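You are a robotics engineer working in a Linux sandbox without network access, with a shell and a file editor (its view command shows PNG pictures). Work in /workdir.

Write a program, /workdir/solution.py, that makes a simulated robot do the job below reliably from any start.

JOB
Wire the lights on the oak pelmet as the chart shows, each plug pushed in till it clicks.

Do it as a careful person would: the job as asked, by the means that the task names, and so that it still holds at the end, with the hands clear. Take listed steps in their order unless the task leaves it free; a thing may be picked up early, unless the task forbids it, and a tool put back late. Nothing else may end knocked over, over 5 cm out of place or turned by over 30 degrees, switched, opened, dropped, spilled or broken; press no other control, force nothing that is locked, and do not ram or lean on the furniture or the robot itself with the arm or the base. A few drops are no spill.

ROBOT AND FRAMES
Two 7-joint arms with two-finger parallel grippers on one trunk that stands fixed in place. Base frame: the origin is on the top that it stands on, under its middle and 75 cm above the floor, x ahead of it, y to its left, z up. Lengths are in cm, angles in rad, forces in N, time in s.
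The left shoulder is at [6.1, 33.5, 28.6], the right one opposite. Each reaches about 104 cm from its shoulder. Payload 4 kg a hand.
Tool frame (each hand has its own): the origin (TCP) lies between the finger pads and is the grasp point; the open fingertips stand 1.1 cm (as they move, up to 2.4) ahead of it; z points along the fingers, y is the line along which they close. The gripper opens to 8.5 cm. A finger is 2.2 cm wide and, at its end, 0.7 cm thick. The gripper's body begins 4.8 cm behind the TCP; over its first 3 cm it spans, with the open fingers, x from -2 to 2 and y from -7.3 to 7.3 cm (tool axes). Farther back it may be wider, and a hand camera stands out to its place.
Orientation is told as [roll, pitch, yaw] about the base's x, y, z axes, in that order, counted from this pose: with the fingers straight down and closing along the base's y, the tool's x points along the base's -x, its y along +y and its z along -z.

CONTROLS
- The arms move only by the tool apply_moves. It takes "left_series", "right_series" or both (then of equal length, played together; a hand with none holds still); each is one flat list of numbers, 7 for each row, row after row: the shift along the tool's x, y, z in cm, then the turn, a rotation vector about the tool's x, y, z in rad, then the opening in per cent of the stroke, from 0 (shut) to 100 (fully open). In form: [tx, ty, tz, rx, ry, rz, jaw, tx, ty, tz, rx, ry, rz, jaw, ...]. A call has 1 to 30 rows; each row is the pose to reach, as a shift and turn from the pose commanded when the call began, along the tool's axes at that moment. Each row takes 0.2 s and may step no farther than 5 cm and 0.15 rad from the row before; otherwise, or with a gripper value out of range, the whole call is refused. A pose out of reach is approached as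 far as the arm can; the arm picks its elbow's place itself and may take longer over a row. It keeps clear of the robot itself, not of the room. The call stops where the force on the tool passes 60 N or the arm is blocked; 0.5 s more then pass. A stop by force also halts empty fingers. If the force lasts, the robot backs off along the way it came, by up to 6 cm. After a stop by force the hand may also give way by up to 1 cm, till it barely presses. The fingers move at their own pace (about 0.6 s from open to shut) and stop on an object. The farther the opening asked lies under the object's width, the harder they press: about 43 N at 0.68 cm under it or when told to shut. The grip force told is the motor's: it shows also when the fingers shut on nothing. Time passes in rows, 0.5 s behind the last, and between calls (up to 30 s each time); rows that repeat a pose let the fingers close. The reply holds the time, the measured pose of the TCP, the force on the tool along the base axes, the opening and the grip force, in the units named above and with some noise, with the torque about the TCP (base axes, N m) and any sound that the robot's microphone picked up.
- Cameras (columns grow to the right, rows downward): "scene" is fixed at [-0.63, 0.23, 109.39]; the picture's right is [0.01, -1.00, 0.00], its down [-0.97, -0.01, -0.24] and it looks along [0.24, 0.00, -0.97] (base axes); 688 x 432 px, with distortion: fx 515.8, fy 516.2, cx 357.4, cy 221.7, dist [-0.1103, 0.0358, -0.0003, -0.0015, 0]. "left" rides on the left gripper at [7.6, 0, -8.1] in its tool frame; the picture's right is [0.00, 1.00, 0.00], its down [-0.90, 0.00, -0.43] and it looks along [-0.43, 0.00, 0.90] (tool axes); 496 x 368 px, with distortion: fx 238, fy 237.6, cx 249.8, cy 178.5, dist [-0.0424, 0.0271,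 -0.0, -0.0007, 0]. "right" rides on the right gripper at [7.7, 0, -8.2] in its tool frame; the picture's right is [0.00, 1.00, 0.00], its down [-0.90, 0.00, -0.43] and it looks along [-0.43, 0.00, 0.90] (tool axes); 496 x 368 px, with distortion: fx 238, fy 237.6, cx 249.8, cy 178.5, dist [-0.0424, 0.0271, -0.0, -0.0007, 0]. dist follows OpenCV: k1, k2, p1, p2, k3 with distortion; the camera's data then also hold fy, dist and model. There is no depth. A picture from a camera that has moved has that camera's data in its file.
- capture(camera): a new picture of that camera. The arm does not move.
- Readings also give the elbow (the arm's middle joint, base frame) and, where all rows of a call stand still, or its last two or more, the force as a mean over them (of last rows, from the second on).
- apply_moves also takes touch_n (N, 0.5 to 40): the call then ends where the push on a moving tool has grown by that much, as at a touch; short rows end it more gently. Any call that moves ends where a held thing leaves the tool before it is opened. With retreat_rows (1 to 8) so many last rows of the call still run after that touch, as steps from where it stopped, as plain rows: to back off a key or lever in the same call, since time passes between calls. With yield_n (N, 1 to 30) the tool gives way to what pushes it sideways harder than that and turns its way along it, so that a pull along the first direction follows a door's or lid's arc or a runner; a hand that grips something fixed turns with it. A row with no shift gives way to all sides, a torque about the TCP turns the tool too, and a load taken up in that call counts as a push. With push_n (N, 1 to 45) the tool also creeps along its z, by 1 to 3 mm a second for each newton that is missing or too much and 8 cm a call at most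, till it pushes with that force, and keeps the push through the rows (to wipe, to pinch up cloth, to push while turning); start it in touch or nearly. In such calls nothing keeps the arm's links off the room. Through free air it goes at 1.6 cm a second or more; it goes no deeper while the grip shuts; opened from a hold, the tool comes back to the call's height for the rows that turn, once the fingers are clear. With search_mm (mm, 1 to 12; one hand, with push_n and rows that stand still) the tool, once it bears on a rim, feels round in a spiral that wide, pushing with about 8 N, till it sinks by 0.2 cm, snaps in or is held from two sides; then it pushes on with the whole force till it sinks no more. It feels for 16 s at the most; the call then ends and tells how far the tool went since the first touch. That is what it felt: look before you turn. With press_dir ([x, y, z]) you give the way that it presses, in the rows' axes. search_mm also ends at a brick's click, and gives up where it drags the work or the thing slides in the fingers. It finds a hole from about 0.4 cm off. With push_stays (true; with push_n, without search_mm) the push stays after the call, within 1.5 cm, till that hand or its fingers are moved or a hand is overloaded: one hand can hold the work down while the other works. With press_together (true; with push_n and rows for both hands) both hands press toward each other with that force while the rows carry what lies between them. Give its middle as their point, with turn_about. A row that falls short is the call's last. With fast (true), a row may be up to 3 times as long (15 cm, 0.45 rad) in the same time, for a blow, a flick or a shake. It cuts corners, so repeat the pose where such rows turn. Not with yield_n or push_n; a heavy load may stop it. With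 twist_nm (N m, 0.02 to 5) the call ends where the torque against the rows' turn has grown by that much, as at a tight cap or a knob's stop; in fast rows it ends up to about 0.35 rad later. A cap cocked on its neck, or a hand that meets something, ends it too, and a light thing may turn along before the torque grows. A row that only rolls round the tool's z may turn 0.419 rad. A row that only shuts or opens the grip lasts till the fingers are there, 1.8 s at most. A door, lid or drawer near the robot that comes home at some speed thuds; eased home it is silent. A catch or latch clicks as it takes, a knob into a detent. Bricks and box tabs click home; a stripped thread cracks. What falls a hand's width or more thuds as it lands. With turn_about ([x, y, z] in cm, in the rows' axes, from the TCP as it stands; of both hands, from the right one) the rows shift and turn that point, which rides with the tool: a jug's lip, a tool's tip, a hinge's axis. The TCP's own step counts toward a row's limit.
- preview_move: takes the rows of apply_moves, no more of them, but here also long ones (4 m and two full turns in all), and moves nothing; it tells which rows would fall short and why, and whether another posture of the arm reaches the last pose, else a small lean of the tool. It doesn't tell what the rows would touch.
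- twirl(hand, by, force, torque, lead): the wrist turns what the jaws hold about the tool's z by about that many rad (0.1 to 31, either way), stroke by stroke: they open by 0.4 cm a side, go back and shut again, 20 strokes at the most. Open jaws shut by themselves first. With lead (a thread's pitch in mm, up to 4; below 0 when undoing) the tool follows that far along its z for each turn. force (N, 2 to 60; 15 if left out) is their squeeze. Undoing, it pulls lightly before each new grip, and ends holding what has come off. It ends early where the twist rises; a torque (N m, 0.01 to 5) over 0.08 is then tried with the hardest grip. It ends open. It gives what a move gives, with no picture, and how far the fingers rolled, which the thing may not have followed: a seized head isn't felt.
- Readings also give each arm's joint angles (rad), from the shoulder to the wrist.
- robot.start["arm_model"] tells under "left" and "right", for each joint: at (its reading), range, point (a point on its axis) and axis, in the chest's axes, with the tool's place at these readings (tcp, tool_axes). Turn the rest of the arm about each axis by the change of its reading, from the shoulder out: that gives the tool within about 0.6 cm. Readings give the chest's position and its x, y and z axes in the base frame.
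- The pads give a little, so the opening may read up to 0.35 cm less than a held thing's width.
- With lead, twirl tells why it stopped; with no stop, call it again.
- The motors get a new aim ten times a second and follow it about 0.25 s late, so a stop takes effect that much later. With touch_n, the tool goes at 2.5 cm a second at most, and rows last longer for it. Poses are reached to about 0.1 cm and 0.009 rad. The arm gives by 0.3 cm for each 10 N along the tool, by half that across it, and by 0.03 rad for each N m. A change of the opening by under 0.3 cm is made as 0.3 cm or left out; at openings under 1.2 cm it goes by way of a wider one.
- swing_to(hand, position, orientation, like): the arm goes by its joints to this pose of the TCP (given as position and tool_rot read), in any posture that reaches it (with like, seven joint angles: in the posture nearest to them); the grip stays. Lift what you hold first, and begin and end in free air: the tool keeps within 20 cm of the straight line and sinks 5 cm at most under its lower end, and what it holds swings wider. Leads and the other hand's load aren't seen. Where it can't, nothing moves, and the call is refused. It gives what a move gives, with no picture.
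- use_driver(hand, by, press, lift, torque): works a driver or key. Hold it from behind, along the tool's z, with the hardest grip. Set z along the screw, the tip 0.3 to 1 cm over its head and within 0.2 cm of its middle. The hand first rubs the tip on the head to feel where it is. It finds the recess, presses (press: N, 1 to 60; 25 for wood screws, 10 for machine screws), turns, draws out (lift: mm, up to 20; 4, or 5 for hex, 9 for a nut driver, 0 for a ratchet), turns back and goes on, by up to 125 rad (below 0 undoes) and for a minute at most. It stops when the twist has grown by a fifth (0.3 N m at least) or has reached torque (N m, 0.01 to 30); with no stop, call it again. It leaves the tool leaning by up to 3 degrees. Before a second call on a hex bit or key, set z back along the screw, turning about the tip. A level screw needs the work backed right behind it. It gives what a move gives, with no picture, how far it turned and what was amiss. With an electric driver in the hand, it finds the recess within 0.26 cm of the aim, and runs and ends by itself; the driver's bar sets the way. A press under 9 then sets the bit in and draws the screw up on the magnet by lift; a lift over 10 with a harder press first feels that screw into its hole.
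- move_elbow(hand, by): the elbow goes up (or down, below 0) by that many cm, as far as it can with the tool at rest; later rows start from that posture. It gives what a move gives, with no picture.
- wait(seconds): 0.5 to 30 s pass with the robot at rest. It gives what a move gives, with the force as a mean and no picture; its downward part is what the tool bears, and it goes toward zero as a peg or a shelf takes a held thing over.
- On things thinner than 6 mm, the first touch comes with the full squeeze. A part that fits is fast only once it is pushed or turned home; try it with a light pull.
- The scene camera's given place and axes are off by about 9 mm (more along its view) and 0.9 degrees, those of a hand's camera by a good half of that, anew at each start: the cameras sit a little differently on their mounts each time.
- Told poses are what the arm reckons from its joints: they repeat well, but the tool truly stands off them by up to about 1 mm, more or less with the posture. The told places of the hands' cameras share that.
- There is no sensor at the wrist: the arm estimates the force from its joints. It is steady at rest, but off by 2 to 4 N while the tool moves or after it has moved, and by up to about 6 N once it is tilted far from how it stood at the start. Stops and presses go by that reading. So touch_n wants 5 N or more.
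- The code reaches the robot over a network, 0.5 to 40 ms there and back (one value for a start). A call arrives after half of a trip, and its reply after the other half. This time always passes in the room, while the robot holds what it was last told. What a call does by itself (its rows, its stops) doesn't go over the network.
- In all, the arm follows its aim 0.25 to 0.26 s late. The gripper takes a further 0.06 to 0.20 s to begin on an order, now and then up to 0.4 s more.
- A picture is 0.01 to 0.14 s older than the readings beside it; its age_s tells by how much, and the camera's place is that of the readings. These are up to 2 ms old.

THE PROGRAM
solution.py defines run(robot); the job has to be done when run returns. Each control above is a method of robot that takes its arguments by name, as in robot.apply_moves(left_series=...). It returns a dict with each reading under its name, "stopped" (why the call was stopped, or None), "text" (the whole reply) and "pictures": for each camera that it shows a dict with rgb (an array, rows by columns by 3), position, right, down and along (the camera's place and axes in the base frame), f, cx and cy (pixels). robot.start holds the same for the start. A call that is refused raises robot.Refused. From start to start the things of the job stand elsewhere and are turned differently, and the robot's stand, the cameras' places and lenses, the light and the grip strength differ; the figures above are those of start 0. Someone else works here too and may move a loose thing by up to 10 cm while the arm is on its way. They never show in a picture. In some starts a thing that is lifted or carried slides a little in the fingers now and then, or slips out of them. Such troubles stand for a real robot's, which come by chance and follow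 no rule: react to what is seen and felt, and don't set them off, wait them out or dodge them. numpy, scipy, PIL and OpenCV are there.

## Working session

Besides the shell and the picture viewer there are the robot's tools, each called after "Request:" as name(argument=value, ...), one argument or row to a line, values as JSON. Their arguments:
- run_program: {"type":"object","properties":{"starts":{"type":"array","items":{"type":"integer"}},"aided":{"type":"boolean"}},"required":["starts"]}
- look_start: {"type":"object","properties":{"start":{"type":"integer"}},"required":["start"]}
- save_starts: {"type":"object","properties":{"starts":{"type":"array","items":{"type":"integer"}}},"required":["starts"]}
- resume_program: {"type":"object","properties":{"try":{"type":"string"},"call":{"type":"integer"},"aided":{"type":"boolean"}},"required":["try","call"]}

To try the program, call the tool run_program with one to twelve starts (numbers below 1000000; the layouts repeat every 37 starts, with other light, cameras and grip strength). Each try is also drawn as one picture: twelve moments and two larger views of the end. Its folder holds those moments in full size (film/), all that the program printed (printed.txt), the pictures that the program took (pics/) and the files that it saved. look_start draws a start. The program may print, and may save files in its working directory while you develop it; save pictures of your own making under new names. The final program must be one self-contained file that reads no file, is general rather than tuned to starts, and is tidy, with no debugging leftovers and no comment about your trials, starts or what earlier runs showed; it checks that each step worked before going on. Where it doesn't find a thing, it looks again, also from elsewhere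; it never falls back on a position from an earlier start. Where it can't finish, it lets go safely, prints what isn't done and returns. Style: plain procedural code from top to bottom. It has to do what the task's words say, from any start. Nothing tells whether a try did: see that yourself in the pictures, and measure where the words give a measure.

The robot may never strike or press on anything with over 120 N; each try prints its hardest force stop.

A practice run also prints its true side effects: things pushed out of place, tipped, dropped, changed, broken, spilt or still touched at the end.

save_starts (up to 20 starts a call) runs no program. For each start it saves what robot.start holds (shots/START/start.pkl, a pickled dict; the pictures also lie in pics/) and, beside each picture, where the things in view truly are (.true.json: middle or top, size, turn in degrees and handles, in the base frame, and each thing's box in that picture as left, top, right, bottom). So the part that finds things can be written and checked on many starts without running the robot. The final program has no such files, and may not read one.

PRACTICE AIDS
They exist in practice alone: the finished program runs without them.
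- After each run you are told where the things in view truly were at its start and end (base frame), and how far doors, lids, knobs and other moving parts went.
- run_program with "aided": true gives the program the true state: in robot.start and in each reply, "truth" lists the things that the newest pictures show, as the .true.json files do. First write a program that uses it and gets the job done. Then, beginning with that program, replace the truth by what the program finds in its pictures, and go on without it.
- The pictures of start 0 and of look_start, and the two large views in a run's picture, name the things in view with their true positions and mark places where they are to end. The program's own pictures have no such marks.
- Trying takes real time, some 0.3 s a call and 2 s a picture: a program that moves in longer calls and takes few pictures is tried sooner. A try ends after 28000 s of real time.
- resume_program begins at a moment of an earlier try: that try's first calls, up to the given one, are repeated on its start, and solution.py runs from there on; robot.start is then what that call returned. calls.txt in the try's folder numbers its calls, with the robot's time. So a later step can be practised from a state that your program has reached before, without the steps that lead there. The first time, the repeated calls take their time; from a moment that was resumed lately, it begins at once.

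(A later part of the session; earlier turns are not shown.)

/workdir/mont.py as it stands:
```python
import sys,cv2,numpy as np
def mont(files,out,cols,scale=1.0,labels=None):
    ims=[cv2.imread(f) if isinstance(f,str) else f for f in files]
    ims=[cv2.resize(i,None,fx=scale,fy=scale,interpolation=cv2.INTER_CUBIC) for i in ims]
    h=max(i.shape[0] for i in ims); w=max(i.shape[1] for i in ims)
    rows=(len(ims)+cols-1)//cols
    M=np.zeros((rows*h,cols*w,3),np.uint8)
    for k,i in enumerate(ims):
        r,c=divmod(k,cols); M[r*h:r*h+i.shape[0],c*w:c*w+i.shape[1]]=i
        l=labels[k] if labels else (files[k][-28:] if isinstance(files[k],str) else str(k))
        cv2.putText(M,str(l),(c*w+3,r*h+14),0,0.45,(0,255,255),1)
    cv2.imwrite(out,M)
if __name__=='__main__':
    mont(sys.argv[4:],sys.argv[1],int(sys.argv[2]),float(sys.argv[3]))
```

View /workdir/v/a.png

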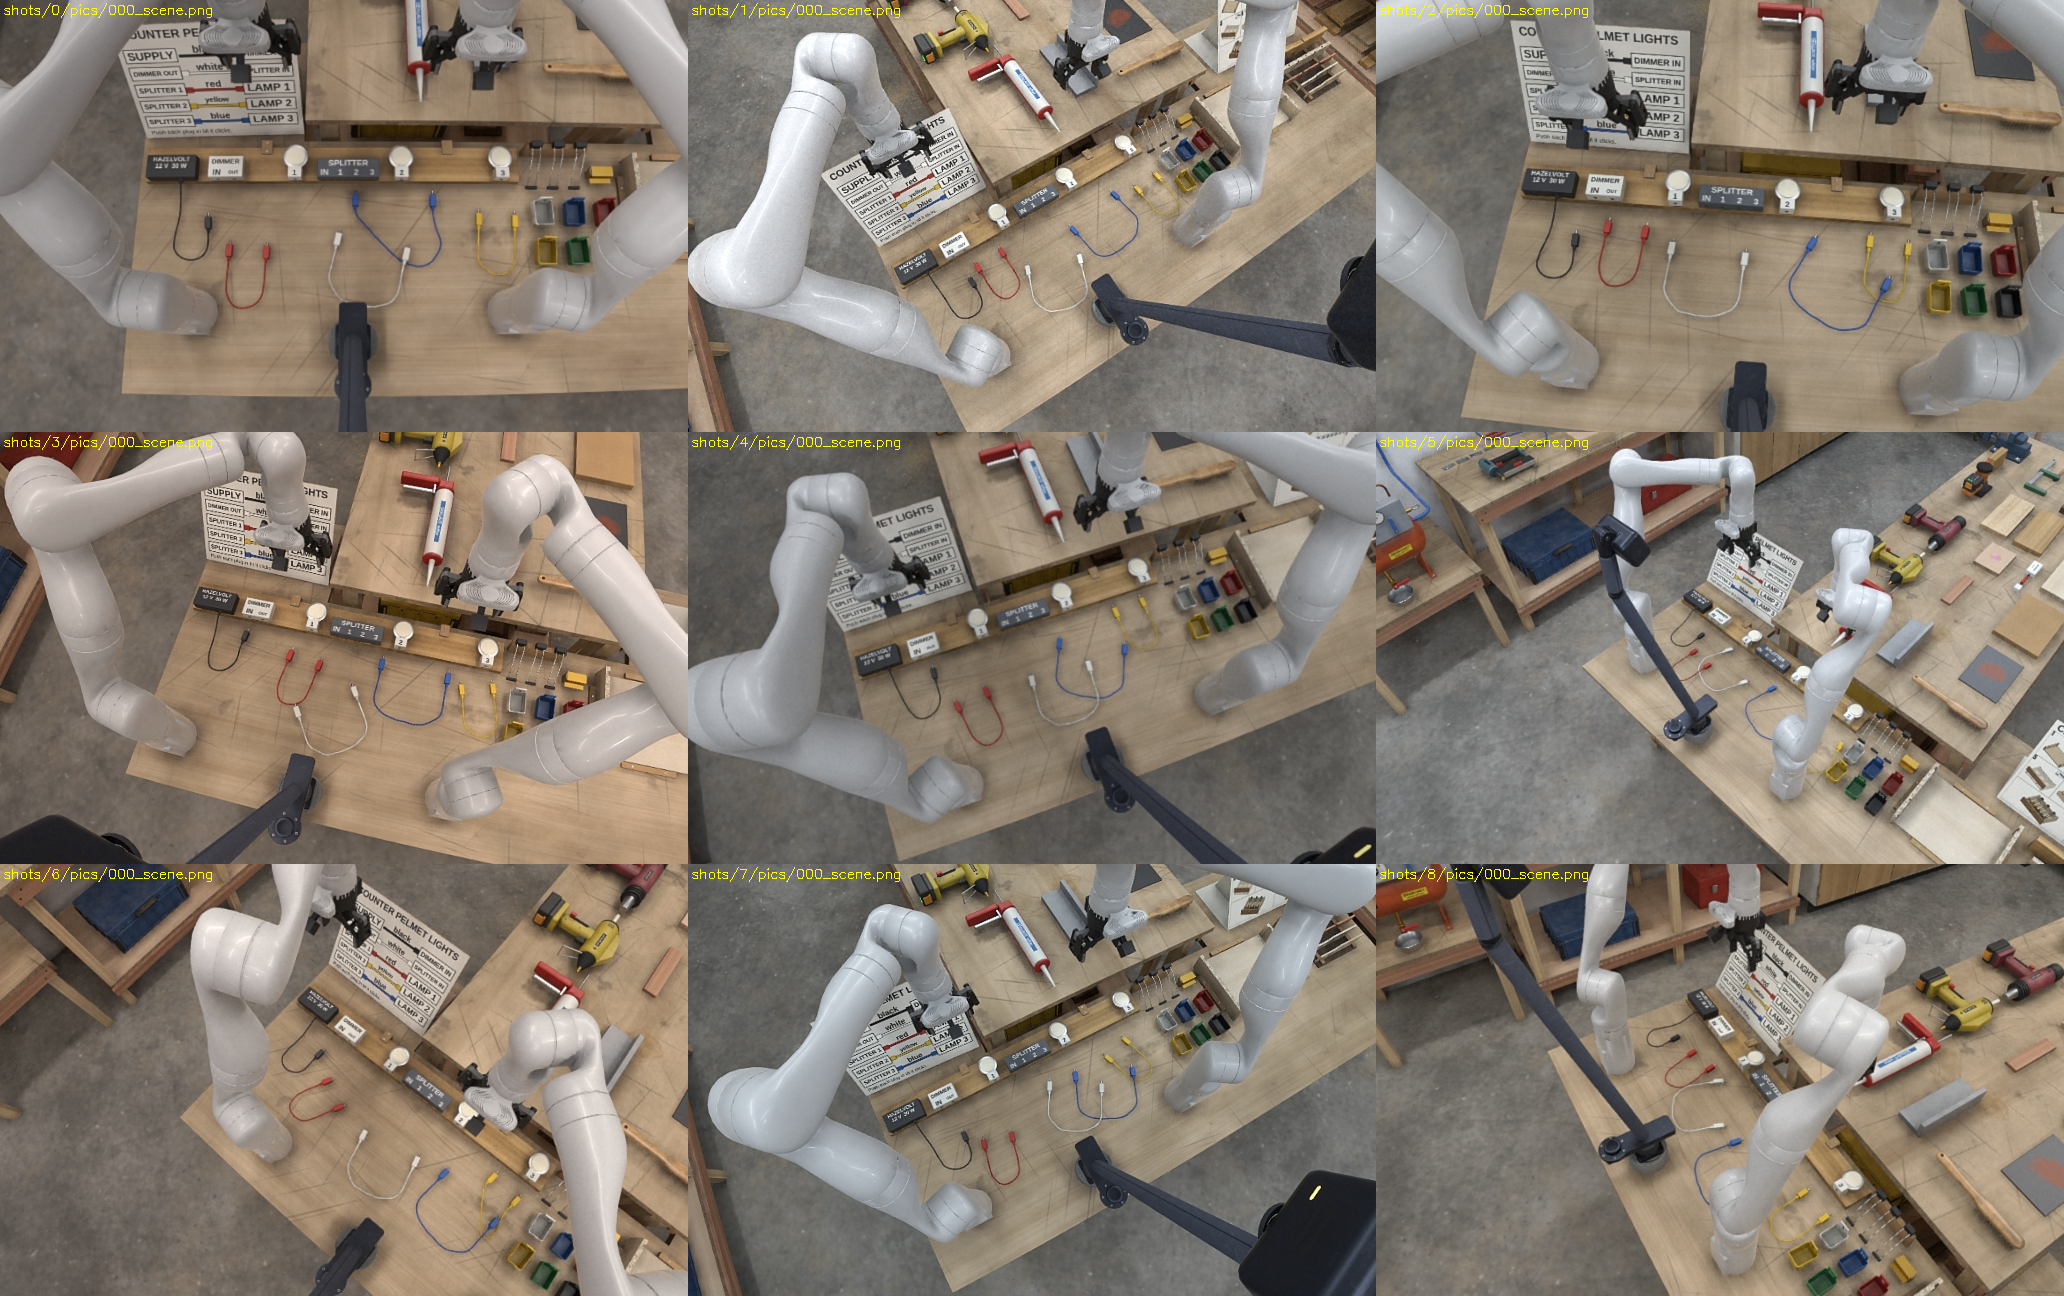

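View /workdir/v/b.png

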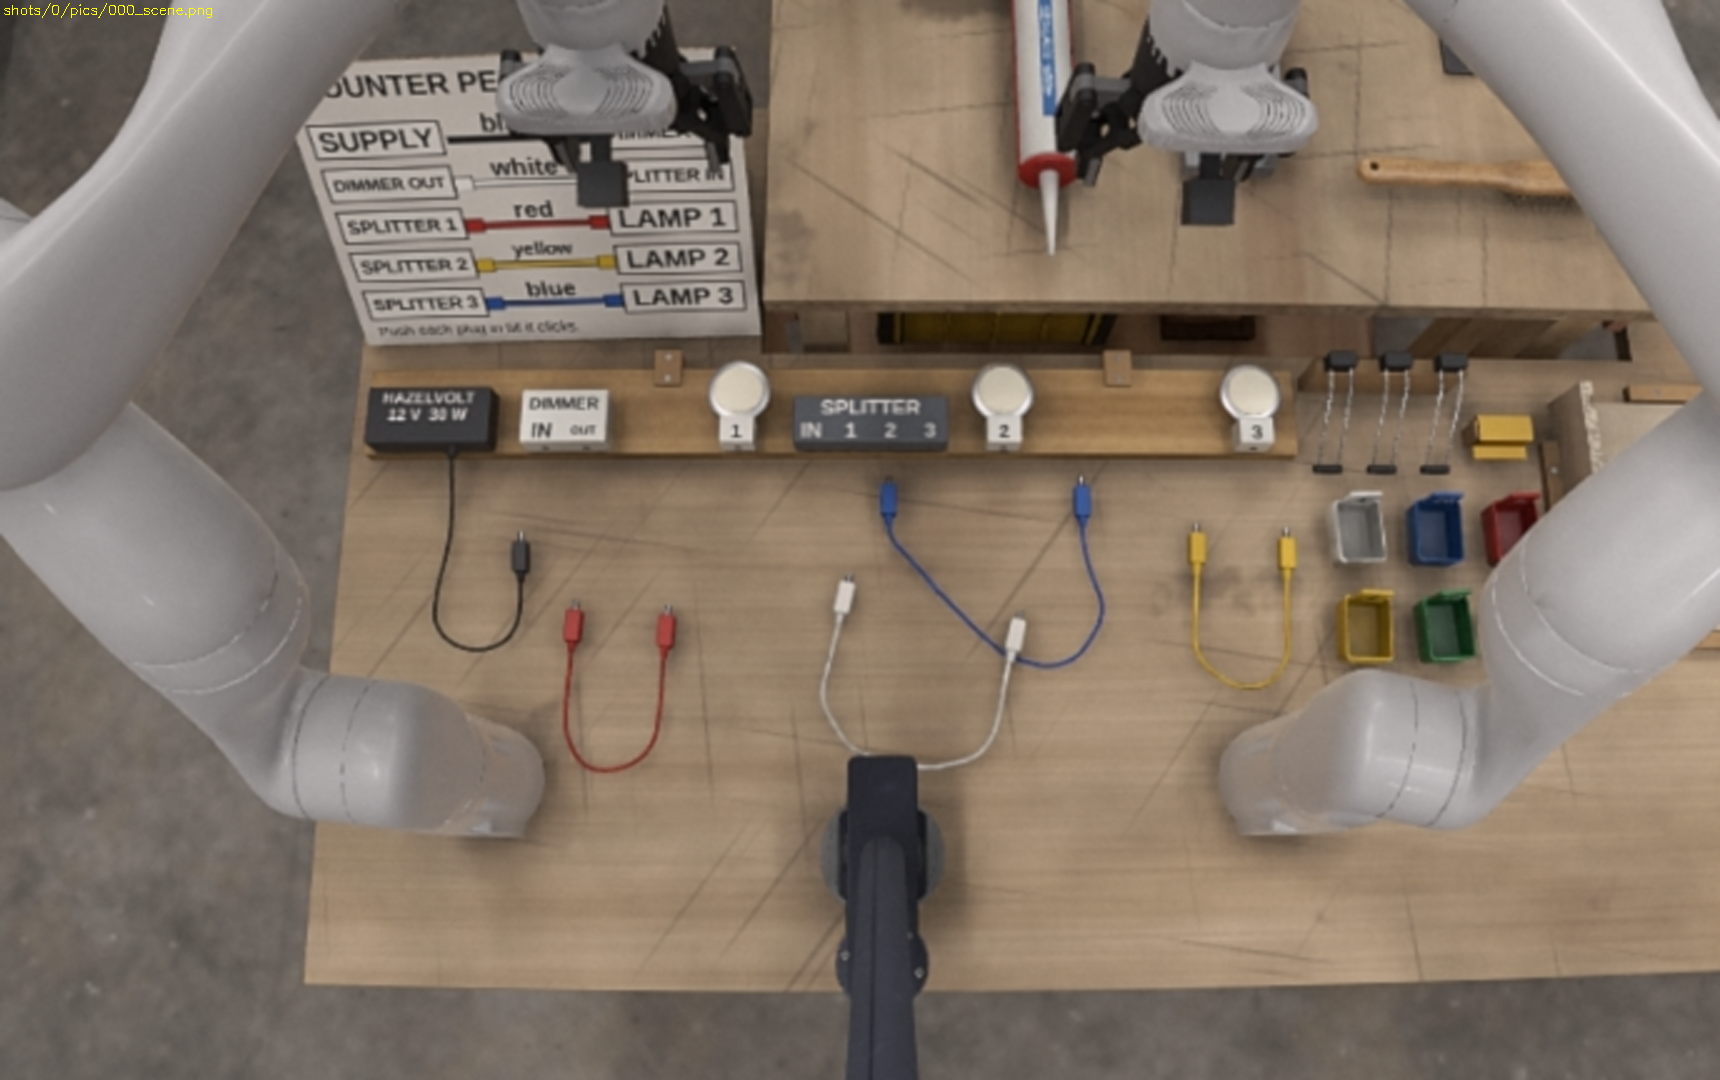

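```bash
cd /workdir; cat > t1.py <<'E'
import json,pickle,numpy as np,cv2
from mont import mont
for s in range(40):
    d=pickle.load(open(f'shots/{s}/start.pkl','rb'))
    T={}
    for c in ('scene','left','right'):
        t=json.load(open(f'shots/{s}/pics/000_{c}.true.json'))['things']
        for x in t: T[(x['name'],tuple(x['centre']))]=x
    print(s,d['left_position'],d['left_tool_rot'],d['right_position'],d['right_tool_rot'],d['chest position'],d['chest axes'][0])
    print('    ',' '.join(f"{x['name'][:3]}({x['centre'][0]},{x['centre'][1]},{x['centre'][2]},{x['yaw']:.0f},{x['tilt']})" for x in T.values() if 'plug' in x['name'] or 'chart' in x['name']))
    print('    ',[x['name'] for x in T.values() if 'plug' not in x['name'] and 'lead' not in x['name'] and 'chart' not in x['name']], [x['corners'] for x in T.values() if x['name']=='black lead'], d['pictures']['left']['f'],d['pictures']['left']['rgb'].shape)
ims=[cv2.imread(f'shots/{s}/pics/000_left.png')[::-1,::-1].copy() for s in range(20)]
mont(ims,'v/a.png',4,1,list(range(20)))
ims=[cv2.imread(f'shots/{s}/pics/000_left.png')[::-1,::-1].copy() for s in range(20,40)]
mont(ims,'v/b.png',4,1,list(range(20,40)))
E
python3 t1.py
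```

```text
0 [43.36, 15.37, 36.12] [0.0, 0.0, 0.002] [42.3, -17.89, 36.18] [-0.002, 0.0, 0.002] [0.02, -0.02, 28.57] [1.0, 0.0004, 0.0]
     bla(25.3,31.5,0.7,-87,90) red(19.2,26.5,0.7,-93,90) red(18.7,18.5,0.7,-93,90) whi(21.6,3.3,0.7,-103,90) whi(18.4,-11.4,0.7,-103,89) blu(30.4,-0.5,0.7,-90,90) blu(30.3,-17.5,0.7,-90,90) yel(26.0,-27.5,0.7,-93,90) yel(25.6,-35.5,0.7,-93,90) wir(54.0,29.2,12.1,-89,0)
     ['sealant gun'] [[[17.9, 32.6, 0.2], [34.1, 37.5, 3.1], [34.1, 37.5, 3.1], [18.9, 38.4, 0.2]]] 238.0 (368, 496, 3)
1 [47.53, 26.49, 32.91] [-0.002, 0.0, 0.002] [50.24, -20.84, 28.56] [0.0, 0.0, 0.0] [-0.01, 0.01, 28.56] [1.0, 0.0004, 0.0]
     bla(25.9,28.3,0.7,-88,90) red(28.8,25.0,0.7,-88,90) red(29.1,17.0,0.7,-88,90) whi(20.8,13.4,0.7,-109,90) whi(15.8,-0.7,0.7,-109,90) blu(23.9,-4.0,0.7,-80,90) blu(26.8,-20.7,0.7,-80,90) yel(24.5,-27.7,0.7,-85,90) yel(25.2,-35.7,0.7,-85,90)
     ['sealant gun', 'upstand sample'] [[[18.7, 35.3, 0.2], [18.9, 29.3, 0.2], [34.1, 37.5, 3.1], [34.1, 37.5, 3.1]]] 238.0 (368, 496, 3)
2 [37.91, 26.11, 31.78] [0.0, -0.002, 0.004] [43.44, -15.01, 34.58] [0.0, 0.0, 0.0] [-0.01, -0.01, 28.58] [1.0, 0.0, 0.0]
     bla(30.6,37.5,0.7,-86,90) red(34.0,31.2,0.7,-94,90) red(33.5,23.3,0.7,-94,90) whi(30.4,17.4,0.7,-94,90) whi(29.3,2.4,0.7,-94,90) blu(33.7,-11.1,0.7,-117,90) blu(26.1,-26.3,0.7,-117,90) yel(35.1,-23.2,0.7,-98,90) yel(34.0,-31.1,0.7,-98,90) wir(61.7,34.2,12.1,-91,0)
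     ['note clip'] [[[23.0, 38.7, 0.2], [39.1, 42.5, 3.1], [39.1, 42.5, 3.1], [24.1, 44.2, 0.2]]] 238.0 (368, 496, 3)
3 [45.02, 9.14, 28.06] [0.0, -0.002, -0.002] [37.36, -26.78, 35.53] [0.0, 0.0, 0.0] [-0.01, 0.01, 28.59] [1.0, 0.0, 0.0]
     bla(34.9,24.6,0.7,-96,90) red(32.3,11.6,0.7,-97,90) red(31.3,3.6,0.7,-97,90) whi(18.4,5.8,0.7,-57,90) whi(26.5,-6.8,0.7,-57,90) blu(35.1,-11.9,0.7,-90,90) blu(35.0,-28.9,0.7,-90,90) yel(32.8,-32.8,0.7,-76,90) yel(34.8,-40.5,0.7,-76,90) wir(63.1,24.6,12.1,-92,0)
     ['note clip'] [[[25.5, 26.5, 0.2], [32.8, 24.8, 0.7], [39.1, 32.5, 3.1], [25.0, 31.4, 0.2]]] 238.0 (368, 496, 3)
4 [45.13, 30.22, 27.63] [0.002, 0.0, 0.002] [43.74, -14.17, 33.29] [0.0, 0.0, 0.002] [-0.01, -0.0, 28.59] [1.0, 0.0004, 0.0]
     bla(35.0,32.4,0.7,-92,90) red(24.6,29.0,0.7,-82,90) red(25.8,21.0,0.7,-82,90) whi(24.8,9.3,0.7,-94,90) whi(23.7,-5.6,0.7,-94,90) blu(31.8,-0.6,0.7,-114,90) blu(24.8,-16.0,0.7,-114,90) yel(35.1,-17.6,0.7,-88,90) yel(35.4,-25.6,0.7,-88,90) wir(62.4,34.5,12.1,-90,0)
     ['note clip'] [[[25.3, 39.5, 0.2], [26.3, 33.8, 0.2], [32.9, 32.5, 0.7], [39.1, 42.5, 3.1]]] 238.0 (368, 496, 3)
5 [41.13, 20.63, 33.72] [0.0, -0.002, -0.002] [42.6, -17.22, 29.94] [0.0, 0.0, 0.002] [0.01, 0.01, 28.56] [1.0, 0.0004, 0.0]
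     bla(27.6,27.8,0.7,-91,90) red(20.6,24.1,0.7,-96,90) red(19.8,16.1,0.7,-96,90) whi(29.8,15.7,0.7,-115,90) whi(23.4,2.2,0.7,-115,90) blu(28.4,-6.4,0.7,-103,90) yel(24.9,-28.6,0.7,-75,90) yel(27.0,-36.3,0.7,-75,90) wir(57.4,29.5,12.1,-90,0)
     ['sealant gun', 'note clip'] [[[19.6, 35.3, 0.2], [20.1, 28.9, 0.2], [34.1, 37.5, 3.1], [34.1, 37.5, 3.1]]] 238.0 (368, 496, 3)
6 [48.48, 43.74, 33.82] [0.0, 0.0, -0.002] [37.57, -2.12, 31.16] [0.0, 0.0, 0.0] [-0.0, 0.01, 28.59] [1.0, 0.0, 0.0]
     bla(31.9,40.3,0.7,-93,90) red(27.4,33.4,0.7,-117,90) red(23.8,26.3,0.7,-117,90) whi(22.3,16.5,0.7,-77,90) whi(25.6,1.9,0.7,-77,90) blu(27.7,-5.5,0.7,-96,90) blu(26.0,-22.4,0.7,-96,89) yel(34.7,-15.6,0.7,-97,90) yel(33.6,-23.5,0.7,-98,90) wir(63.1,39.3,12.1,-92,0)
     ['note clip'] [[[24.1, 41.7, 0.2], [39.1, 47.5, 3.1], [39.1, 47.5, 3.1], [24.4, 47.6, 0.2]]] 238.0 (368, 496, 3)
7 [43.14, 16.04, 28.99] [0.0, -0.002, 0.0] [41.0, -20.81, 34.13] [0.0, 0.0, 0.002] [-0.01, -0.01, 28.57] [1.0, 0.0004, 0.0]
     bla(24.5,27.2,0.7,-92,90) red(20.0,23.3,0.7,-103,90) red(18.2,15.6,0.7,-103,90) whi(26.2,-0.6,0.7,-121,90) whi(18.6,-13.6,0.7,-121,90) blu(25.3,-8.6,0.7,-113,90) blu(18.6,-24.3,0.7,-113,90) yel(25.2,-20.1,0.7,-71,90) yel(27.8,-27.7,0.7,-71,90) wir(56.3,29.5,12.1,-93,0)
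     ['note clip'] [[[17.1, 31.4, 0.2], [22.4, 27.3, 0.7], [34.1, 37.5, 3.1], [34.1, 37.5, 3.1]]] 238.0 (368, 496, 3)
8 [40.16, 22.34, 31.86] [0.002, 0.002, 0.0] [42.58, -17.28, 29.61] [0.0, 0.0, 0.002] [-0.01, 0.0, 28.57] [1.0, 0.0, 0.0]
     bla(24.2,33.0,0.7,-83,90) red(25.8,25.2,0.7,-77,90) red(27.5,17.5,0.7,-77,90) whi(27.2,12.1,0.7,-113,90) whi(19.8,-1.0,0.7,-111,90) blu(21.2,-7.5,0.7,-98,90) yel(27.8,-28.3,0.7,-86,90) yel(28.4,-36.2,0.7,-86,90) wir(54.9,29.6,12.1,-89,0)
     ['sealant gun', 'note clip'] [[[17.0, 34.0, 0.2], [34.1, 37.5, 3.1], [34.1, 37.5, 3.1], [18.2, 39.0, 0.2]]] 238.0 (368, 496, 3)
9 [51.74, 48.65, 30.04] [0.0, 0.0, 0.0] [37.31, -4.87, 35.69] [-0.001, 0.0, 0.0] [0.01, -0.01, 28.58] [1.0, 0.0004, 0.0]
     bla(33.4,37.7,0.7,-91,90) red(26.2,36.2,0.7,-121,90) red(22.0,29.3,0.7,-121,90) whi(27.6,11.8,0.7,-70,90) whi(32.7,-2.4,0.7,-70,90) blu(32.4,3.2,0.7,-102,90) blu(29.0,-13.5,0.7,-102,90) yel(28.5,-17.0,0.7,-92,90) yel(28.2,-25.0,0.7,-92,90) wir(63.4,40.1,12.1,-91,0)
     ['note clip'] [[[24.7, 45.1, 0.2], [25.6, 39.0, 0.2], [31.3, 37.8, 0.7], [39.1, 47.5, 3.1]]] 238.0 (368, 496, 3)
10 [45.96, 1.38, 36.59] [0.0, 0.0, 0.0] [43.74, -42.84, 30.61] [0.0, 0.0, 0.002] [-0.01, 0.03, 28.58] [1.0, 0.0004, 0.0]
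     bla(30.7,21.5,0.7,-93,90) red(31.7,14.5,0.7,-87,90) red(32.1,6.5,0.7,-87,90) whi(19.2,0.3,0.7,-86,90) whi(20.3,-14.7,0.7,-86,90) blu(33.8,-24.1,0.7,-95,90) blu(32.2,-41.1,0.7,-95,90) yel(31.1,-28.3,0.7,-72,90) yel(33.6,-35.9,0.7,-72,90)
     ['note clip', 'note clip'] [[[23.1, 23.4, 0.2], [39.1, 27.5, 3.1], [39.1, 27.5, 3.1], [24.0, 29.0, 0.2]]] 238.0 (368, 496, 3)
11 [43.87, 13.82, 26.45] [0.0, -0.002, 0.0] [42.58, -17.42, 29.4] [-0.002, -0.004, 0.004] [-0.02, -0.0, 28.57] [1.0, 0.0, 0.0]
     bla(25.4,29.7,0.7,-94,90) red(20.1,7.9,0.7,-92,89) whi(27.1,11.5,0.7,-123,90) whi(19.0,-1.2,0.7,-123,90) blu(29.8,-10.6,0.7,-129,90) blu(19.2,-23.9,0.7,-129,90) yel(27.7,-20.3,0.7,-86,90) yel(28.2,-28.3,0.7,-86,90) wir(56.6,29.8,12.1,-90,0)
     ['sealant gun', 'note clip'] [[[18.2, 31.6, 0.2], [34.1, 37.5, 3.1], [34.1, 37.5, 3.1], [18.9, 37.5, 0.2]]] 238.0 (368, 496, 3)
12 [42.85, 16.62, 30.86] [0.0, 0.0, 0.0] [43.27, -15.49, 30.15] [0.0, 0.0, 0.002] [-0.02, 0.01, 28.57] [1.0, 0.0004, 0.0]
     bla(29.4,32.1,0.7,-94,90) red(27.3,22.8,0.7,-120,90) red(23.3,15.9,0.7,-120,90) whi(17.3,0.1,0.7,-54,90) whi(24.3,-14.2,0.7,-64,89) blu(34.6,-3.7,0.7,-111,90) blu(28.5,-19.6,0.7,-111,90) yel(30.1,-26.6,0.7,-67,90) yel(33.2,-33.9,0.7,-67,90) wir(60.9,29.3,12.1,-88,0)
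     ['note clip'] [[[22.3, 34.1, 0.2], [39.1, 37.5, 3.1], [39.1, 37.5, 3.1], [23.7, 39.5, 0.2]]] 238.0 (368, 496, 3)
13 [44.85, 10.24, 31.01] [0.0, 0.0, 0.002] [42.31, -18.08, 35.87] [0.002, -0.002, 0.0] [-0.0, -0.01, 28.57] [1.0, 0.0004, 0.0]
     bla(27.7,29.9,0.7,-85,90) red(24.1,25.2,0.7,-82,90) red(25.2,17.2,0.7,-82,90) whi(18.2,1.3,0.7,-82,90) whi(20.2,-13.6,0.7,-82,90) blu(28.0,-14.5,0.7,-85,90) blu(29.2,-31.4,0.7,-86,90) yel(25.2,-27.5,0.7,-104,90) yel(22.8,-35.0,0.7,-105,90) wir(57.4,29.5,12.1,-90,0)
     ['sealant gun'] [[[19.4, 36.5, 0.2], [19.5, 30.8, 0.2], [34.1, 37.5, 3.1], [34.1, 37.5, 3.1]]] 238.0 (368, 496, 3)
14 [41.44, 19.92, 29.8] [-0.001, 0.001, 0.002] [43.48, -14.93, 26.57] [0.0, 0.0, 0.0] [0.0, -0.0, 28.59] [1.0, 0.0, 0.0]
     bla(27.0,30.0,0.7,-90,90) red(22.3,23.5,0.7,-97,90) red(21.2,15.6,0.7,-97,90) whi(26.0,1.4,0.7,-93,90) whi(25.2,-13.6,0.7,-92,90) blu(27.4,-4.8,0.7,-98,90) blu(24.3,-21.5,0.7,-102,90) yel(24.8,-26.5,0.7,-102,90) yel(23.1,-34.3,0.7,-102,90) wir(57.0,29.2,12.1,-90,0)
     ['sealant gun'] [[[19.0, 36.9, 0.2], [19.1, 31.2, 0.2], [34.1, 37.5, 3.1], [34.1, 37.5, 3.1]]] 238.0 (368, 496, 3)
15 [42.7, 17.11, 29.76] [0.0, 0.0, 0.0] [43.89, -13.65, 35.19] [0.0, 0.0, 0.0] [0.0, -0.01, 28.57] [1.0, 0.0, 0.0]
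     bla(28.7,31.9,0.7,-96,90) red(16.2,24.8,0.7,-77,90) red(17.9,16.9,0.7,-77,90) whi(30.1,17.5,0.7,-90,90) whi(30.0,2.5,0.7,-90,90) blu(21.0,-7.6,0.7,-89,90) blu(21.4,-24.6,0.7,-89,89) yel(29.7,-25.2,0.7,-112,90) yel(26.8,-32.6,0.7,-112,90) wir(57.0,29.5,12.1,-90,0)
     ['sealant gun'] [[[19.5, 34.2, 0.2], [34.1, 37.5, 3.1], [34.1, 37.5, 3.1], [20.0, 39.0, 0.2]]] 238.0 (368, 496, 3)
16 [36.35, 9.54, 35.83] [0.0, 0.002, 0.0] [46.98, -27.46, 27.34] [0.0, -0.001, -0.002] [0.01, -0.01, 28.58] [1.0, 0.0004, 0.0]
     bla(29.1,27.1,0.7,-84,90) red(29.3,20.0,0.7,-107,90) red(27.0,12.3,0.7,-107,90) whi(32.6,-5.6,0.7,-104,90) whi(29.1,-20.2,0.7,-104,90) blu(21.0,-11.8,0.7,-56,90) blu(30.5,-25.9,0.7,-56,90) yel(29.4,-32.2,0.7,-76,90) yel(31.3,-40.0,0.7,-76,90)
     ['note clip', 'upstand sample'] [[[22.2, 27.8, 0.2], [39.1, 32.5, 3.1], [39.1, 32.5, 3.1], [23.1, 33.3, 0.2]]] 238.0 (368, 496, 3)
17 [47.56, 26.31, 28.67] [0.0, 0.0, 0.0] [36.53, -8.84, 36.65] [-0.002, 0.0, 0.0] [0.01, -0.0, 28.57] [1.0, 0.0004, 0.0]
     bla(32.0,35.8,0.7,-86,90) red(28.5,29.3,0.7,-108,90) red(26.0,21.7,0.7,-108,90) whi(27.2,8.6,0.7,-65,90) whi(33.3,-5.1,0.7,-69,90) blu(32.9,-0.9,0.7,-81,90) blu(35.0,-17.8,0.7,-83,90) yel(28.7,-21.3,0.7,-95,90) yel(28.0,-29.3,0.7,-95,90) wir(64.5,35.0,12.1,-91,0)
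     ['note clip'] [[[23.9, 36.9, 0.2], [39.1, 42.5, 3.1], [39.1, 42.5, 3.1], [24.3, 42.5, 0.2]]] 238.0 (368, 496, 3)
18 [43.95, 13.39, 30.69] [0.0, 0.0, 0.0] [43.23, -15.74, 32.62] [0.0, 0.0, 0.0] [0.02, 0.02, 28.58] [1.0, 0.0004, 0.0]
     bla(26.0,28.1,0.7,-84,90) red(24.1,24.2,0.7,-97,90) red(23.1,16.2,0.7,-97,90) whi(24.4,4.4,0.7,-72,90) whi(28.9,-9.9,0.7,-73,90) blu(28.5,-5.4,0.7,-87,90) blu(29.4,-22.5,0.7,-86,90) yel(27.3,-27.4,0.7,-102,90) yel(25.6,-35.2,0.7,-102,90) wir(58.1,29.3,12.1,-92,0)
     ['sealant gun'] [[[18.8, 34.7, 0.2], [19.3, 28.4, 0.2], [34.1, 37.5, 3.1], [34.1, 37.5, 3.1]]] 238.0 (368, 496, 3)
19 [45.32, 7.77, 35.02] [0.0, 0.0, 0.001] [41.7, -42.2, 35.29] [-0.001, -0.002, 0.0] [-0.0, -0.0, 28.58] [1.0, 0.0004, 0.0]
     bla(33.8,16.6,0.7,-92,90) red(25.8,6.4,0.7,-82,90) red(26.8,-1.6,0.7,-83,88) whi(33.1,3.0,0.7,-90,90) whi(33.1,-12.0,0.7,-90,90) blu(31.6,-15.7,0.7,-102,90) blu(28.2,-32.4,0.7,-102,90) yel(27.7,-36.8,0.7,-83,90) yel(28.7,-44.8,0.7,-83,90)
     ['note clip', 'note clip'] [[[24.3, 21.0, 0.2], [31.7, 16.7, 0.7], [39.1, 27.5, 3.1], [34.1, 27.2, 0.9]]] 238.0 (368, 496, 3)
20 [37.01, 6.9, 37.03] [0.0, 0.0, 0.0] [49.32, -22.83, 29.14] [0.0, 0.0, 0.0] [-0.02, -0.01, 28.58] [1.0, 0.0, 0.0]
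     bla(32.8,25.8,0.7,-97,90) red(31.0,20.1,0.7,-105,90) red(28.9,12.4,0.7,-105,90) whi(24.9,7.8,0.7,-112,90) whi(19.2,-6.1,0.7,-112,90) blu(31.2,-10.3,0.7,-95,90) blu(29.6,-27.2,0.7,-95,90) yel(29.4,-32.4,0.7,-99,90) yel(28.2,-40.3,0.7,-99,90)
     ['sealant gun', 'upstand sample'] [[[24.3, 27.8, 0.2], [39.1, 32.5, 3.1], [39.1, 32.5, 3.1], [24.4, 33.1, 0.2]]] 238.0 (368, 496, 3)
21 [43.15, 33.08, 26.87] [0.0, -0.002, 0.0] [37.35, -4.44, 32.69] [0.0, 0.0, 0.0] [0.01, -0.02, 28.58] [1.0, 0.0, 0.0]
     bla(28.5,37.4,0.7,-93,90) red(20.6,32.0,0.7,-67,90) red(23.8,24.7,0.7,-67,90) whi(17.9,16.7,0.7,-52,90) whi(27.2,5.0,0.7,-52,90) blu(21.4,-8.5,0.7,-93,90) blu(20.5,-25.4,0.7,-93,90) yel(26.1,-14.6,0.7,-69,90) yel(29.0,-22.1,0.7,-69,90) wir(57.5,34.5,12.1,-90,0)
     ['sealant gun'] [[[19.6, 39.1, 0.2], [34.1, 42.5, 3.1], [34.1, 42.5, 3.1], [20.0, 44.3, 0.2]]] 238.0 (368, 496, 3)
22 [41.35, 35.37, 33.62] [0.0, 0.0, 0.002] [45.54, -6.73, 36.46] [0.002, -0.002, -0.002] [-0.0, 0.0, 28.59] [1.0, 0.0004, 0.0]
     bla(29.5,41.0,0.7,-93,90) red(24.6,25.8,0.7,-95,90) red(24.0,17.9,0.7,-95,90) whi(28.4,10.6,0.7,-80,90) whi(31.4,-4.0,0.7,-80,90) blu(28.3,5.6,0.7,-89,90) blu(28.6,-11.5,0.7,-90,90) yel(34.6,-14.9,0.7,-102,90) yel(33.0,-22.8,0.7,-102,90) wir(62.4,39.5,12.1,-90,0)
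     ['sealant gun'] [[[22.6, 42.6, 0.2], [39.1, 47.5, 3.1], [39.1, 47.5, 3.1], [23.5, 48.4, 0.2]]] 238.0 (368, 496, 3)
23 [53.75, 7.94, 30.55] [0.0, -0.002, 0.0] [37.61, -26.44, 32.44] [0.0, 0.0, 0.0] [0.01, -0.0, 28.58] [1.0, 0.0, 0.0]
     bla(31.7,24.3,0.7,-91,90) red(25.5,22.1,0.7,-79,90) red(27.0,14.3,0.7,-79,90) whi(24.4,-4.2,0.7,-76,90) whi(27.9,-18.7,0.7,-77,90) blu(34.7,-14.0,0.7,-130,90) blu(21.4,-25.8,1.0,-134,88) yel(33.5,-26.1,0.7,-111,90) yel(30.6,-33.5,0.7,-111,90) wir(62.4,24.3,12.1,-89,0)
     ['note clip'] [[[24.0, 31.6, 0.2], [24.3, 25.6, 0.2], [39.1, 32.5, 3.1], [39.1, 32.5, 3.1]]] 238.0 (368, 496, 3)
24 [34.25, 15.66, 36.8] [0.0, -0.002, 0.002] [49.59, -22.24, 30.89] [0.0, 0.0, 0.002] [0.03, -0.02, 28.58] [1.0, 0.0004, 0.0]
     bla(25.0,31.2,0.7,-86,90) red(27.2,24.5,0.7,-76,90) red(29.1,16.7,0.7,-76,90) whi(25.8,3.7,0.7,-99,90) whi(23.4,-11.1,0.7,-99,90) blu(23.5,-6.6,0.7,-97,90) blu(21.3,-23.5,0.7,-97,90) yel(24.6,-27.4,0.7,-85,90) yel(25.3,-35.4,0.7,-85,90)
     ['upstand sample', 'sealant gun'] [[[18.0, 32.0, 0.2], [34.1, 37.5, 3.1], [34.1, 37.5, 3.1], [18.5, 37.9, 0.2]]] 238.0 (368, 496, 3)
25 [50.86, 53.19, 26.29] [0.0, -0.002, -0.002] [37.5, -2.76, 37.09] [0.002, 0.0, 0.0] [0.0, 0.02, 28.59] [1.0, 0.0004, 0.0]
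     bla(32.9,40.1,0.7,-90,90) red(28.8,35.8,0.7,-104,90) red(26.9,28.1,0.7,-104,90) whi(19.9,22.9,0.7,-78,90) whi(23.0,8.2,0.7,-78,90) blu(29.5,6.0,0.7,-86,90) blu(30.6,-11.0,0.7,-86,90) yel(30.0,-18.3,0.7,-63,90) yel(33.6,-25.5,0.7,-63,90) wir(60.4,39.4,12.1,-88,0)
     ['note clip'] [[[24.4, 46.8, 0.2], [24.6, 41.2, 0.2], [39.1, 47.5, 3.1], [39.1, 47.5, 3.1]]] 238.0 (368, 496, 3)
26 [49.32, 38.7, 35.18] [0.0, 0.0, 0.0] [36.21, -10.22, 36.09] [0.0, 0.0, 0.0] [0.01, 0.0, 28.59] [1.0, 0.0, 0.0]
     bla(27.3,32.9,0.7,-84,90) red(20.2,29.5,0.7,-71,90) red(22.8,21.9,0.7,-71,90) whi(20.5,7.8,0.7,-98,90) whi(18.3,-7.0,0.7,-98,89) blu(28.8,0.6,0.7,-98,90) blu(26.4,-16.3,0.7,-98,90) yel(30.0,-22.9,0.7,-100,90) yel(28.6,-30.7,0.7,-100,90) wir(57.5,34.5,12.1,-90,0)
     ['note clip'] [[[19.3, 39.5, 0.2], [20.2, 33.2, 0.2], [34.1, 42.5, 3.1], [34.1, 42.5, 3.1]]] 238.0 (368, 496, 3)
27 [44.57, 31.19, 30.56] [0.0, -0.002, 0.002] [36.53, -9.01, 34.53] [0.0, 0.0, 0.0] [-0.01, 0.01, 28.58] [1.0, 0.0, 0.0]
     bla(33.4,33.5,0.7,-83,90) red(33.8,29.8,0.7,-86,90) red(34.4,21.8,0.7,-86,90) whi(29.5,5.0,0.7,-78,90) whi(32.9,-9.6,0.7,-77,90) blu(26.0,-6.8,0.7,-118,90) blu(18.0,-22.2,0.7,-119,90) yel(34.0,-17.6,0.7,-103,90) yel(32.3,-25.4,0.7,-103,90) wir(63.5,35.1,12.1,-90,0)
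     ['note clip'] [[[24.7, 39.9, 0.2], [25.9, 33.6, 0.2], [39.1, 42.5, 3.1], [39.1, 42.5, 3.1]]] 238.0 (368, 496, 3)
28 [45.95, 1.88, 37.22] [0.0, -0.002, 0.0] [51.23, -49.42, 29.44] [0.002, 0.0, 0.002] [0.01, -0.01, 28.59] [1.0, 0.0, 0.0]
     bla(34.9,23.1,0.7,-85,90) red(31.3,7.1,0.7,-76,90) red(33.3,-0.7,0.7,-76,90) whi(23.6,2.6,0.7,-75,90) whi(27.4,-11.9,0.7,-75,90) blu(28.4,-22.9,0.7,-89,90) blu(28.6,-39.9,0.7,-90,90) yel(27.7,-36.1,0.7,-74,90)
     ['note clip', 'note clip', 'wire brush'] [[[25.1, 23.8, 0.2], [39.1, 27.5, 3.1], [39.1, 27.5, 3.1], [25.0, 28.3, 0.2]]] 238.0 (368, 496, 3)
29 [45.4, 7.31, 37.18] [0.0, 0.0, 0.002] [45.94, -38.09, 29.26] [0.0, -0.002, 0.0] [0.0, 0.01, 28.57] [1.0, 0.0004, 0.0]
     bla(31.5,28.3,0.7,-98,90) red(26.9,19.0,0.7,-93,90) red(26.5,11.0,0.7,-93,90) whi(24.4,0.6,0.7,-89,90) whi(24.6,-14.4,0.7,-89,90) blu(25.8,-18.6,0.7,-82,90) blu(27.8,-35.5,0.7,-84,90) yel(31.1,-31.5,0.7,-94,90) yel(30.6,-39.5,0.7,-93,90)
     ['note clip', 'note clip'] [[[23.3, 31.0, 0.2], [39.1, 32.5, 3.1], [39.1, 32.5, 3.1], [24.8, 36.0, 0.2]]] 238.0 (368, 496, 3)
30 [45.67, 5.3, 37.14] [0.0, 0.0, 0.0] [48.71, -31.96, 29.73] [0.0, -0.002, -0.001] [0.01, -0.01, 28.57] [1.0, 0.0, 0.0]
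     bla(27.2,24.6,0.7,-93,90) red(22.0,18.2,0.7,-117,90) red(18.4,11.0,0.7,-117,90) whi(27.8,-3.8,0.7,-118,90) whi(20.8,-17.1,0.7,-118,89) blu(30.0,-19.7,0.7,-103,90) blu(26.2,-36.2,0.7,-103,90) yel(28.8,-31.8,0.7,-86,90) yel(29.3,-39.8,0.7,-86,90)
     ['upstand sample', 'note clip'] [[[19.4, 32.0, 0.2], [19.4, 26.0, 0.2], [34.1, 32.5, 3.1], [34.1, 32.5, 3.1]]] 238.0 (368, 496, 3)
31 [37.66, 26.43, 34.86] [0.0, 0.0, 0.0] [44.9, -9.84, 28.53] [0.0, 0.0, 0.002] [0.02, -0.01, 28.57] [1.0, 0.0004, 0.0]
     bla(33.7,37.7,0.7,-90,90) red(21.0,28.0,0.7,-64,90) red(24.5,20.9,0.7,-64,90) whi(22.9,11.3,0.7,-76,90) whi(26.4,-3.3,0.7,-76,90) blu(26.6,-10.4,0.7,-89,90) blu(27.0,-27.4,0.7,-89,90) yel(32.0,-14.0,0.7,-75,90) yel(34.0,-21.7,0.7,-75,90)
     ['sealant gun', 'note clip'] [[[24.4, 39.3, 0.2], [39.1, 42.5, 3.1], [39.1, 42.5, 3.1], [24.9, 44.1, 0.2]]] 238.0 (368, 496, 3)
32 [45.15, 8.48, 33.21] [0.0, 0.002, -0.002] [47.11, -27.1, 31.41] [0.0, 0.0, 0.002] [0.01, -0.01, 28.57] [1.0, 0.0004, 0.0]
     bla(31.3,28.0,0.7,-90,90) red(30.8,20.1,0.7,-85,90) red(31.5,12.2,0.7,-85,90) whi(31.1,5.3,0.7,-115,90) whi(24.9,-8.4,0.7,-114,90) blu(27.2,-20.4,0.7,-98,90) blu(24.9,-37.2,0.7,-98,90) yel(35.1,-30.2,0.7,-89,90) yel(35.3,-38.2,0.7,-89,90)
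     ['note clip', 'upstand sample'] [[[23.2, 29.7, 0.2], [39.1, 32.5, 3.1], [39.1, 32.5, 3.1], [24.2, 34.8, 0.2]]] 238.0 (368, 496, 3)
33 [41.6, 19.52, 32.75] [0.0, 0.0, 0.0] [42.8, -16.83, 32.74] [0.002, -0.004, 0.002] [-0.01, -0.01, 28.57] [1.0, 0.0004, 0.0]
     bla(29.0,26.2,0.7,-93,90) red(18.7,24.7,0.7,-87,90) red(19.1,16.7,0.7,-87,90) whi(27.1,4.6,0.7,-80,90) whi(29.8,-10.2,0.7,-80,90) blu(27.5,-14.3,0.7,-107,90) blu(22.7,-30.6,0.7,-106,90) yel(30.2,-21.7,0.7,-93,90) yel(29.9,-29.7,0.7,-93,90) wir(57.4,29.5,12.1,-90,0)
     ['sealant gun'] [[[19.5, 30.7, 0.2], [26.9, 26.3, 0.7], [34.1, 37.5, 3.1], [28.3, 37.1, 0.6]]] 238.0 (368, 496, 3)
34 [40.18, 22.34, 30.67] [-0.002, 0.0, 0.0] [42.12, -18.53, 34.28] [0.0, 0.0, -0.002] [0.01, 0.0, 28.57] [1.0, 0.0, 0.0]
     bla(28.7,27.5,0.7,-85,90) red(20.5,24.8,0.7,-94,90) red(20.0,16.8,0.7,-94,90) whi(25.0,12.0,0.7,-103,90) whi(21.6,-2.7,0.7,-103,90) blu(26.8,-6.4,0.7,-93,90) blu(25.8,-23.4,0.7,-93,90) yel(25.6,-36.0,0.7,-67,90) wir(57.9,29.5,12.1,-90,0)
     ['sealant gun', 'upstand sample', 'note clip'] [[[19.9, 34.2, 0.2], [21.2, 27.9, 0.2], [34.1, 37.5, 3.1], [34.1, 37.5, 3.1]]] 238.0 (368, 496, 3)
35 [46.0, 0.22, 37.16] [0.0, 0.0, 0.002] [43.64, -32.39, 30.78] [0.0, 0.0, 0.0] [0.0, -0.01, 28.56] [1.0, 0.0004, 0.0]
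     bla(31.1,23.1,0.7,-89,90) red(33.1,16.1,0.7,-97,90) red(32.2,8.1,0.7,-97,90) whi(31.7,-7.1,0.7,-86,90) whi(32.5,-22.0,0.7,-87,90) blu(33.2,-16.7,0.7,-98,90) blu(31.1,-33.7,0.7,-96,90) yel(33.5,-37.6,0.7,-93,90) yel(33.1,-45.6,0.7,-93,90)
     ['note clip', 'note clip'] [[[23.1, 24.7, 0.2], [39.1, 27.5, 3.1], [39.1, 27.5, 3.1], [24.2, 29.9, 0.2]]] 238.0 (368, 496, 3)
36 [47.04, 27.22, 32.28] [0.0, 0.002, 0.002] [42.68, -17.2, 31.21] [0.002, -0.002, 0.0] [-0.01, 0.0, 28.58] [1.0, 0.0004, 0.0]
     bla(25.6,30.5,0.7,-83,90) red(16.2,25.6,0.7,-55,90) red(20.7,19.0,0.7,-55,90) whi(19.8,7.5,0.7,-83,90) whi(21.6,-7.5,0.7,-83,88) blu(29.2,-5.6,0.7,-107,90) blu(24.3,-21.9,0.7,-107,90) yel(29.5,-25.7,0.7,-92,90) yel(29.2,-33.7,0.7,-92,90) wir(54.0,29.5,12.1,-89,0)
     ['sealant gun'] [[[18.6, 36.8, 0.2], [18.2, 31.2, 0.2], [34.1, 37.5, 3.1], [34.1, 37.5, 3.1]]] 238.0 (368, 496, 3)
37 [33.98, 16.25, 36.94] [0.0, 0.0, 0.0] [48.78, -23.96, 29.52] [0.0, -0.002, 0.0] [0.0, 0.02, 28.6] [1.0, 0.0004, 0.0]
     bla(25.3,31.5,0.7,-87,90) red(19.2,26.5,0.7,-93,90) red(18.7,18.5,0.7,-93,90) whi(21.6,3.3,0.7,-103,90) whi(18.4,-11.4,0.7,-103,89) blu(30.4,-0.5,0.7,-90,90) blu(30.3,-17.5,0.7,-90,90) yel(26.0,-27.5,0.7,-93,90) yel(25.6,-35.5,0.7,-93,90)
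     ['upstand sample', 'sealant gun'] [[[17.9, 32.6, 0.2], [34.1, 37.5, 3.1], [34.1, 37.5, 3.1], [18.9, 38.4, 0.2]]] 238.0 (368, 496, 3)
38 [40.99, 20.82, 35.95] [0.0, 0.0, 0.0] [43.62, -14.57, 34.0] [0.0, 0.0, 0.002] [0.02, -0.01, 28.59] [1.0, 0.0004, 0.0]
     bla(25.9,28.3,0.7,-88,90) red(28.8,25.0,0.7,-88,90) red(29.1,17.0,0.7,-88,90) whi(20.8,13.4,0.7,-109,90) whi(15.8,-0.7,0.7,-109,90) blu(23.9,-4.0,0.7,-80,90) blu(26.8,-20.7,0.7,-80,90) yel(24.5,-27.7,0.7,-85,90) yel(25.2,-35.7,0.7,-85,90) wir(57.9,29.1,12.1,-89,0)
     ['sealant gun'] [[[18.7, 35.3, 0.2], [18.9, 29.3, 0.2], [34.1, 37.5, 3.1], [34.1, 37.5, 3.1]]] 238.0 (368, 496, 3)
39 [41.34, 20.12, 28.92] [0.0, 0.0, 0.0] [36.47, -9.25, 33.66] [0.0, -0.002, 0.0] [0.0, 0.0, 28.6] [1.0, 0.0, 0.0]
     bla(30.6,37.5,0.7,-86,90) red(34.0,31.2,0.7,-94,90) red(33.5,23.3,0.7,-94,90) whi(30.4,17.4,0.7,-94,90) whi(29.3,2.4,0.7,-94,90) blu(33.7,-11.1,0.7,-117,90) blu(26.1,-26.3,0.7,-117,90) yel(35.1,-23.2,0.7,-98,90) yel(34.0,-31.1,0.7,-98,90) wir(61.7,34.2,12.1,-91,0)
     ['note clip'] [[[23.0, 38.7, 0.2], [39.1, 42.5, 3.1], [39.1, 42.5, 3.1], [24.1, 44.2, 0.2]]] 238.0 (368, 496, 3)
```

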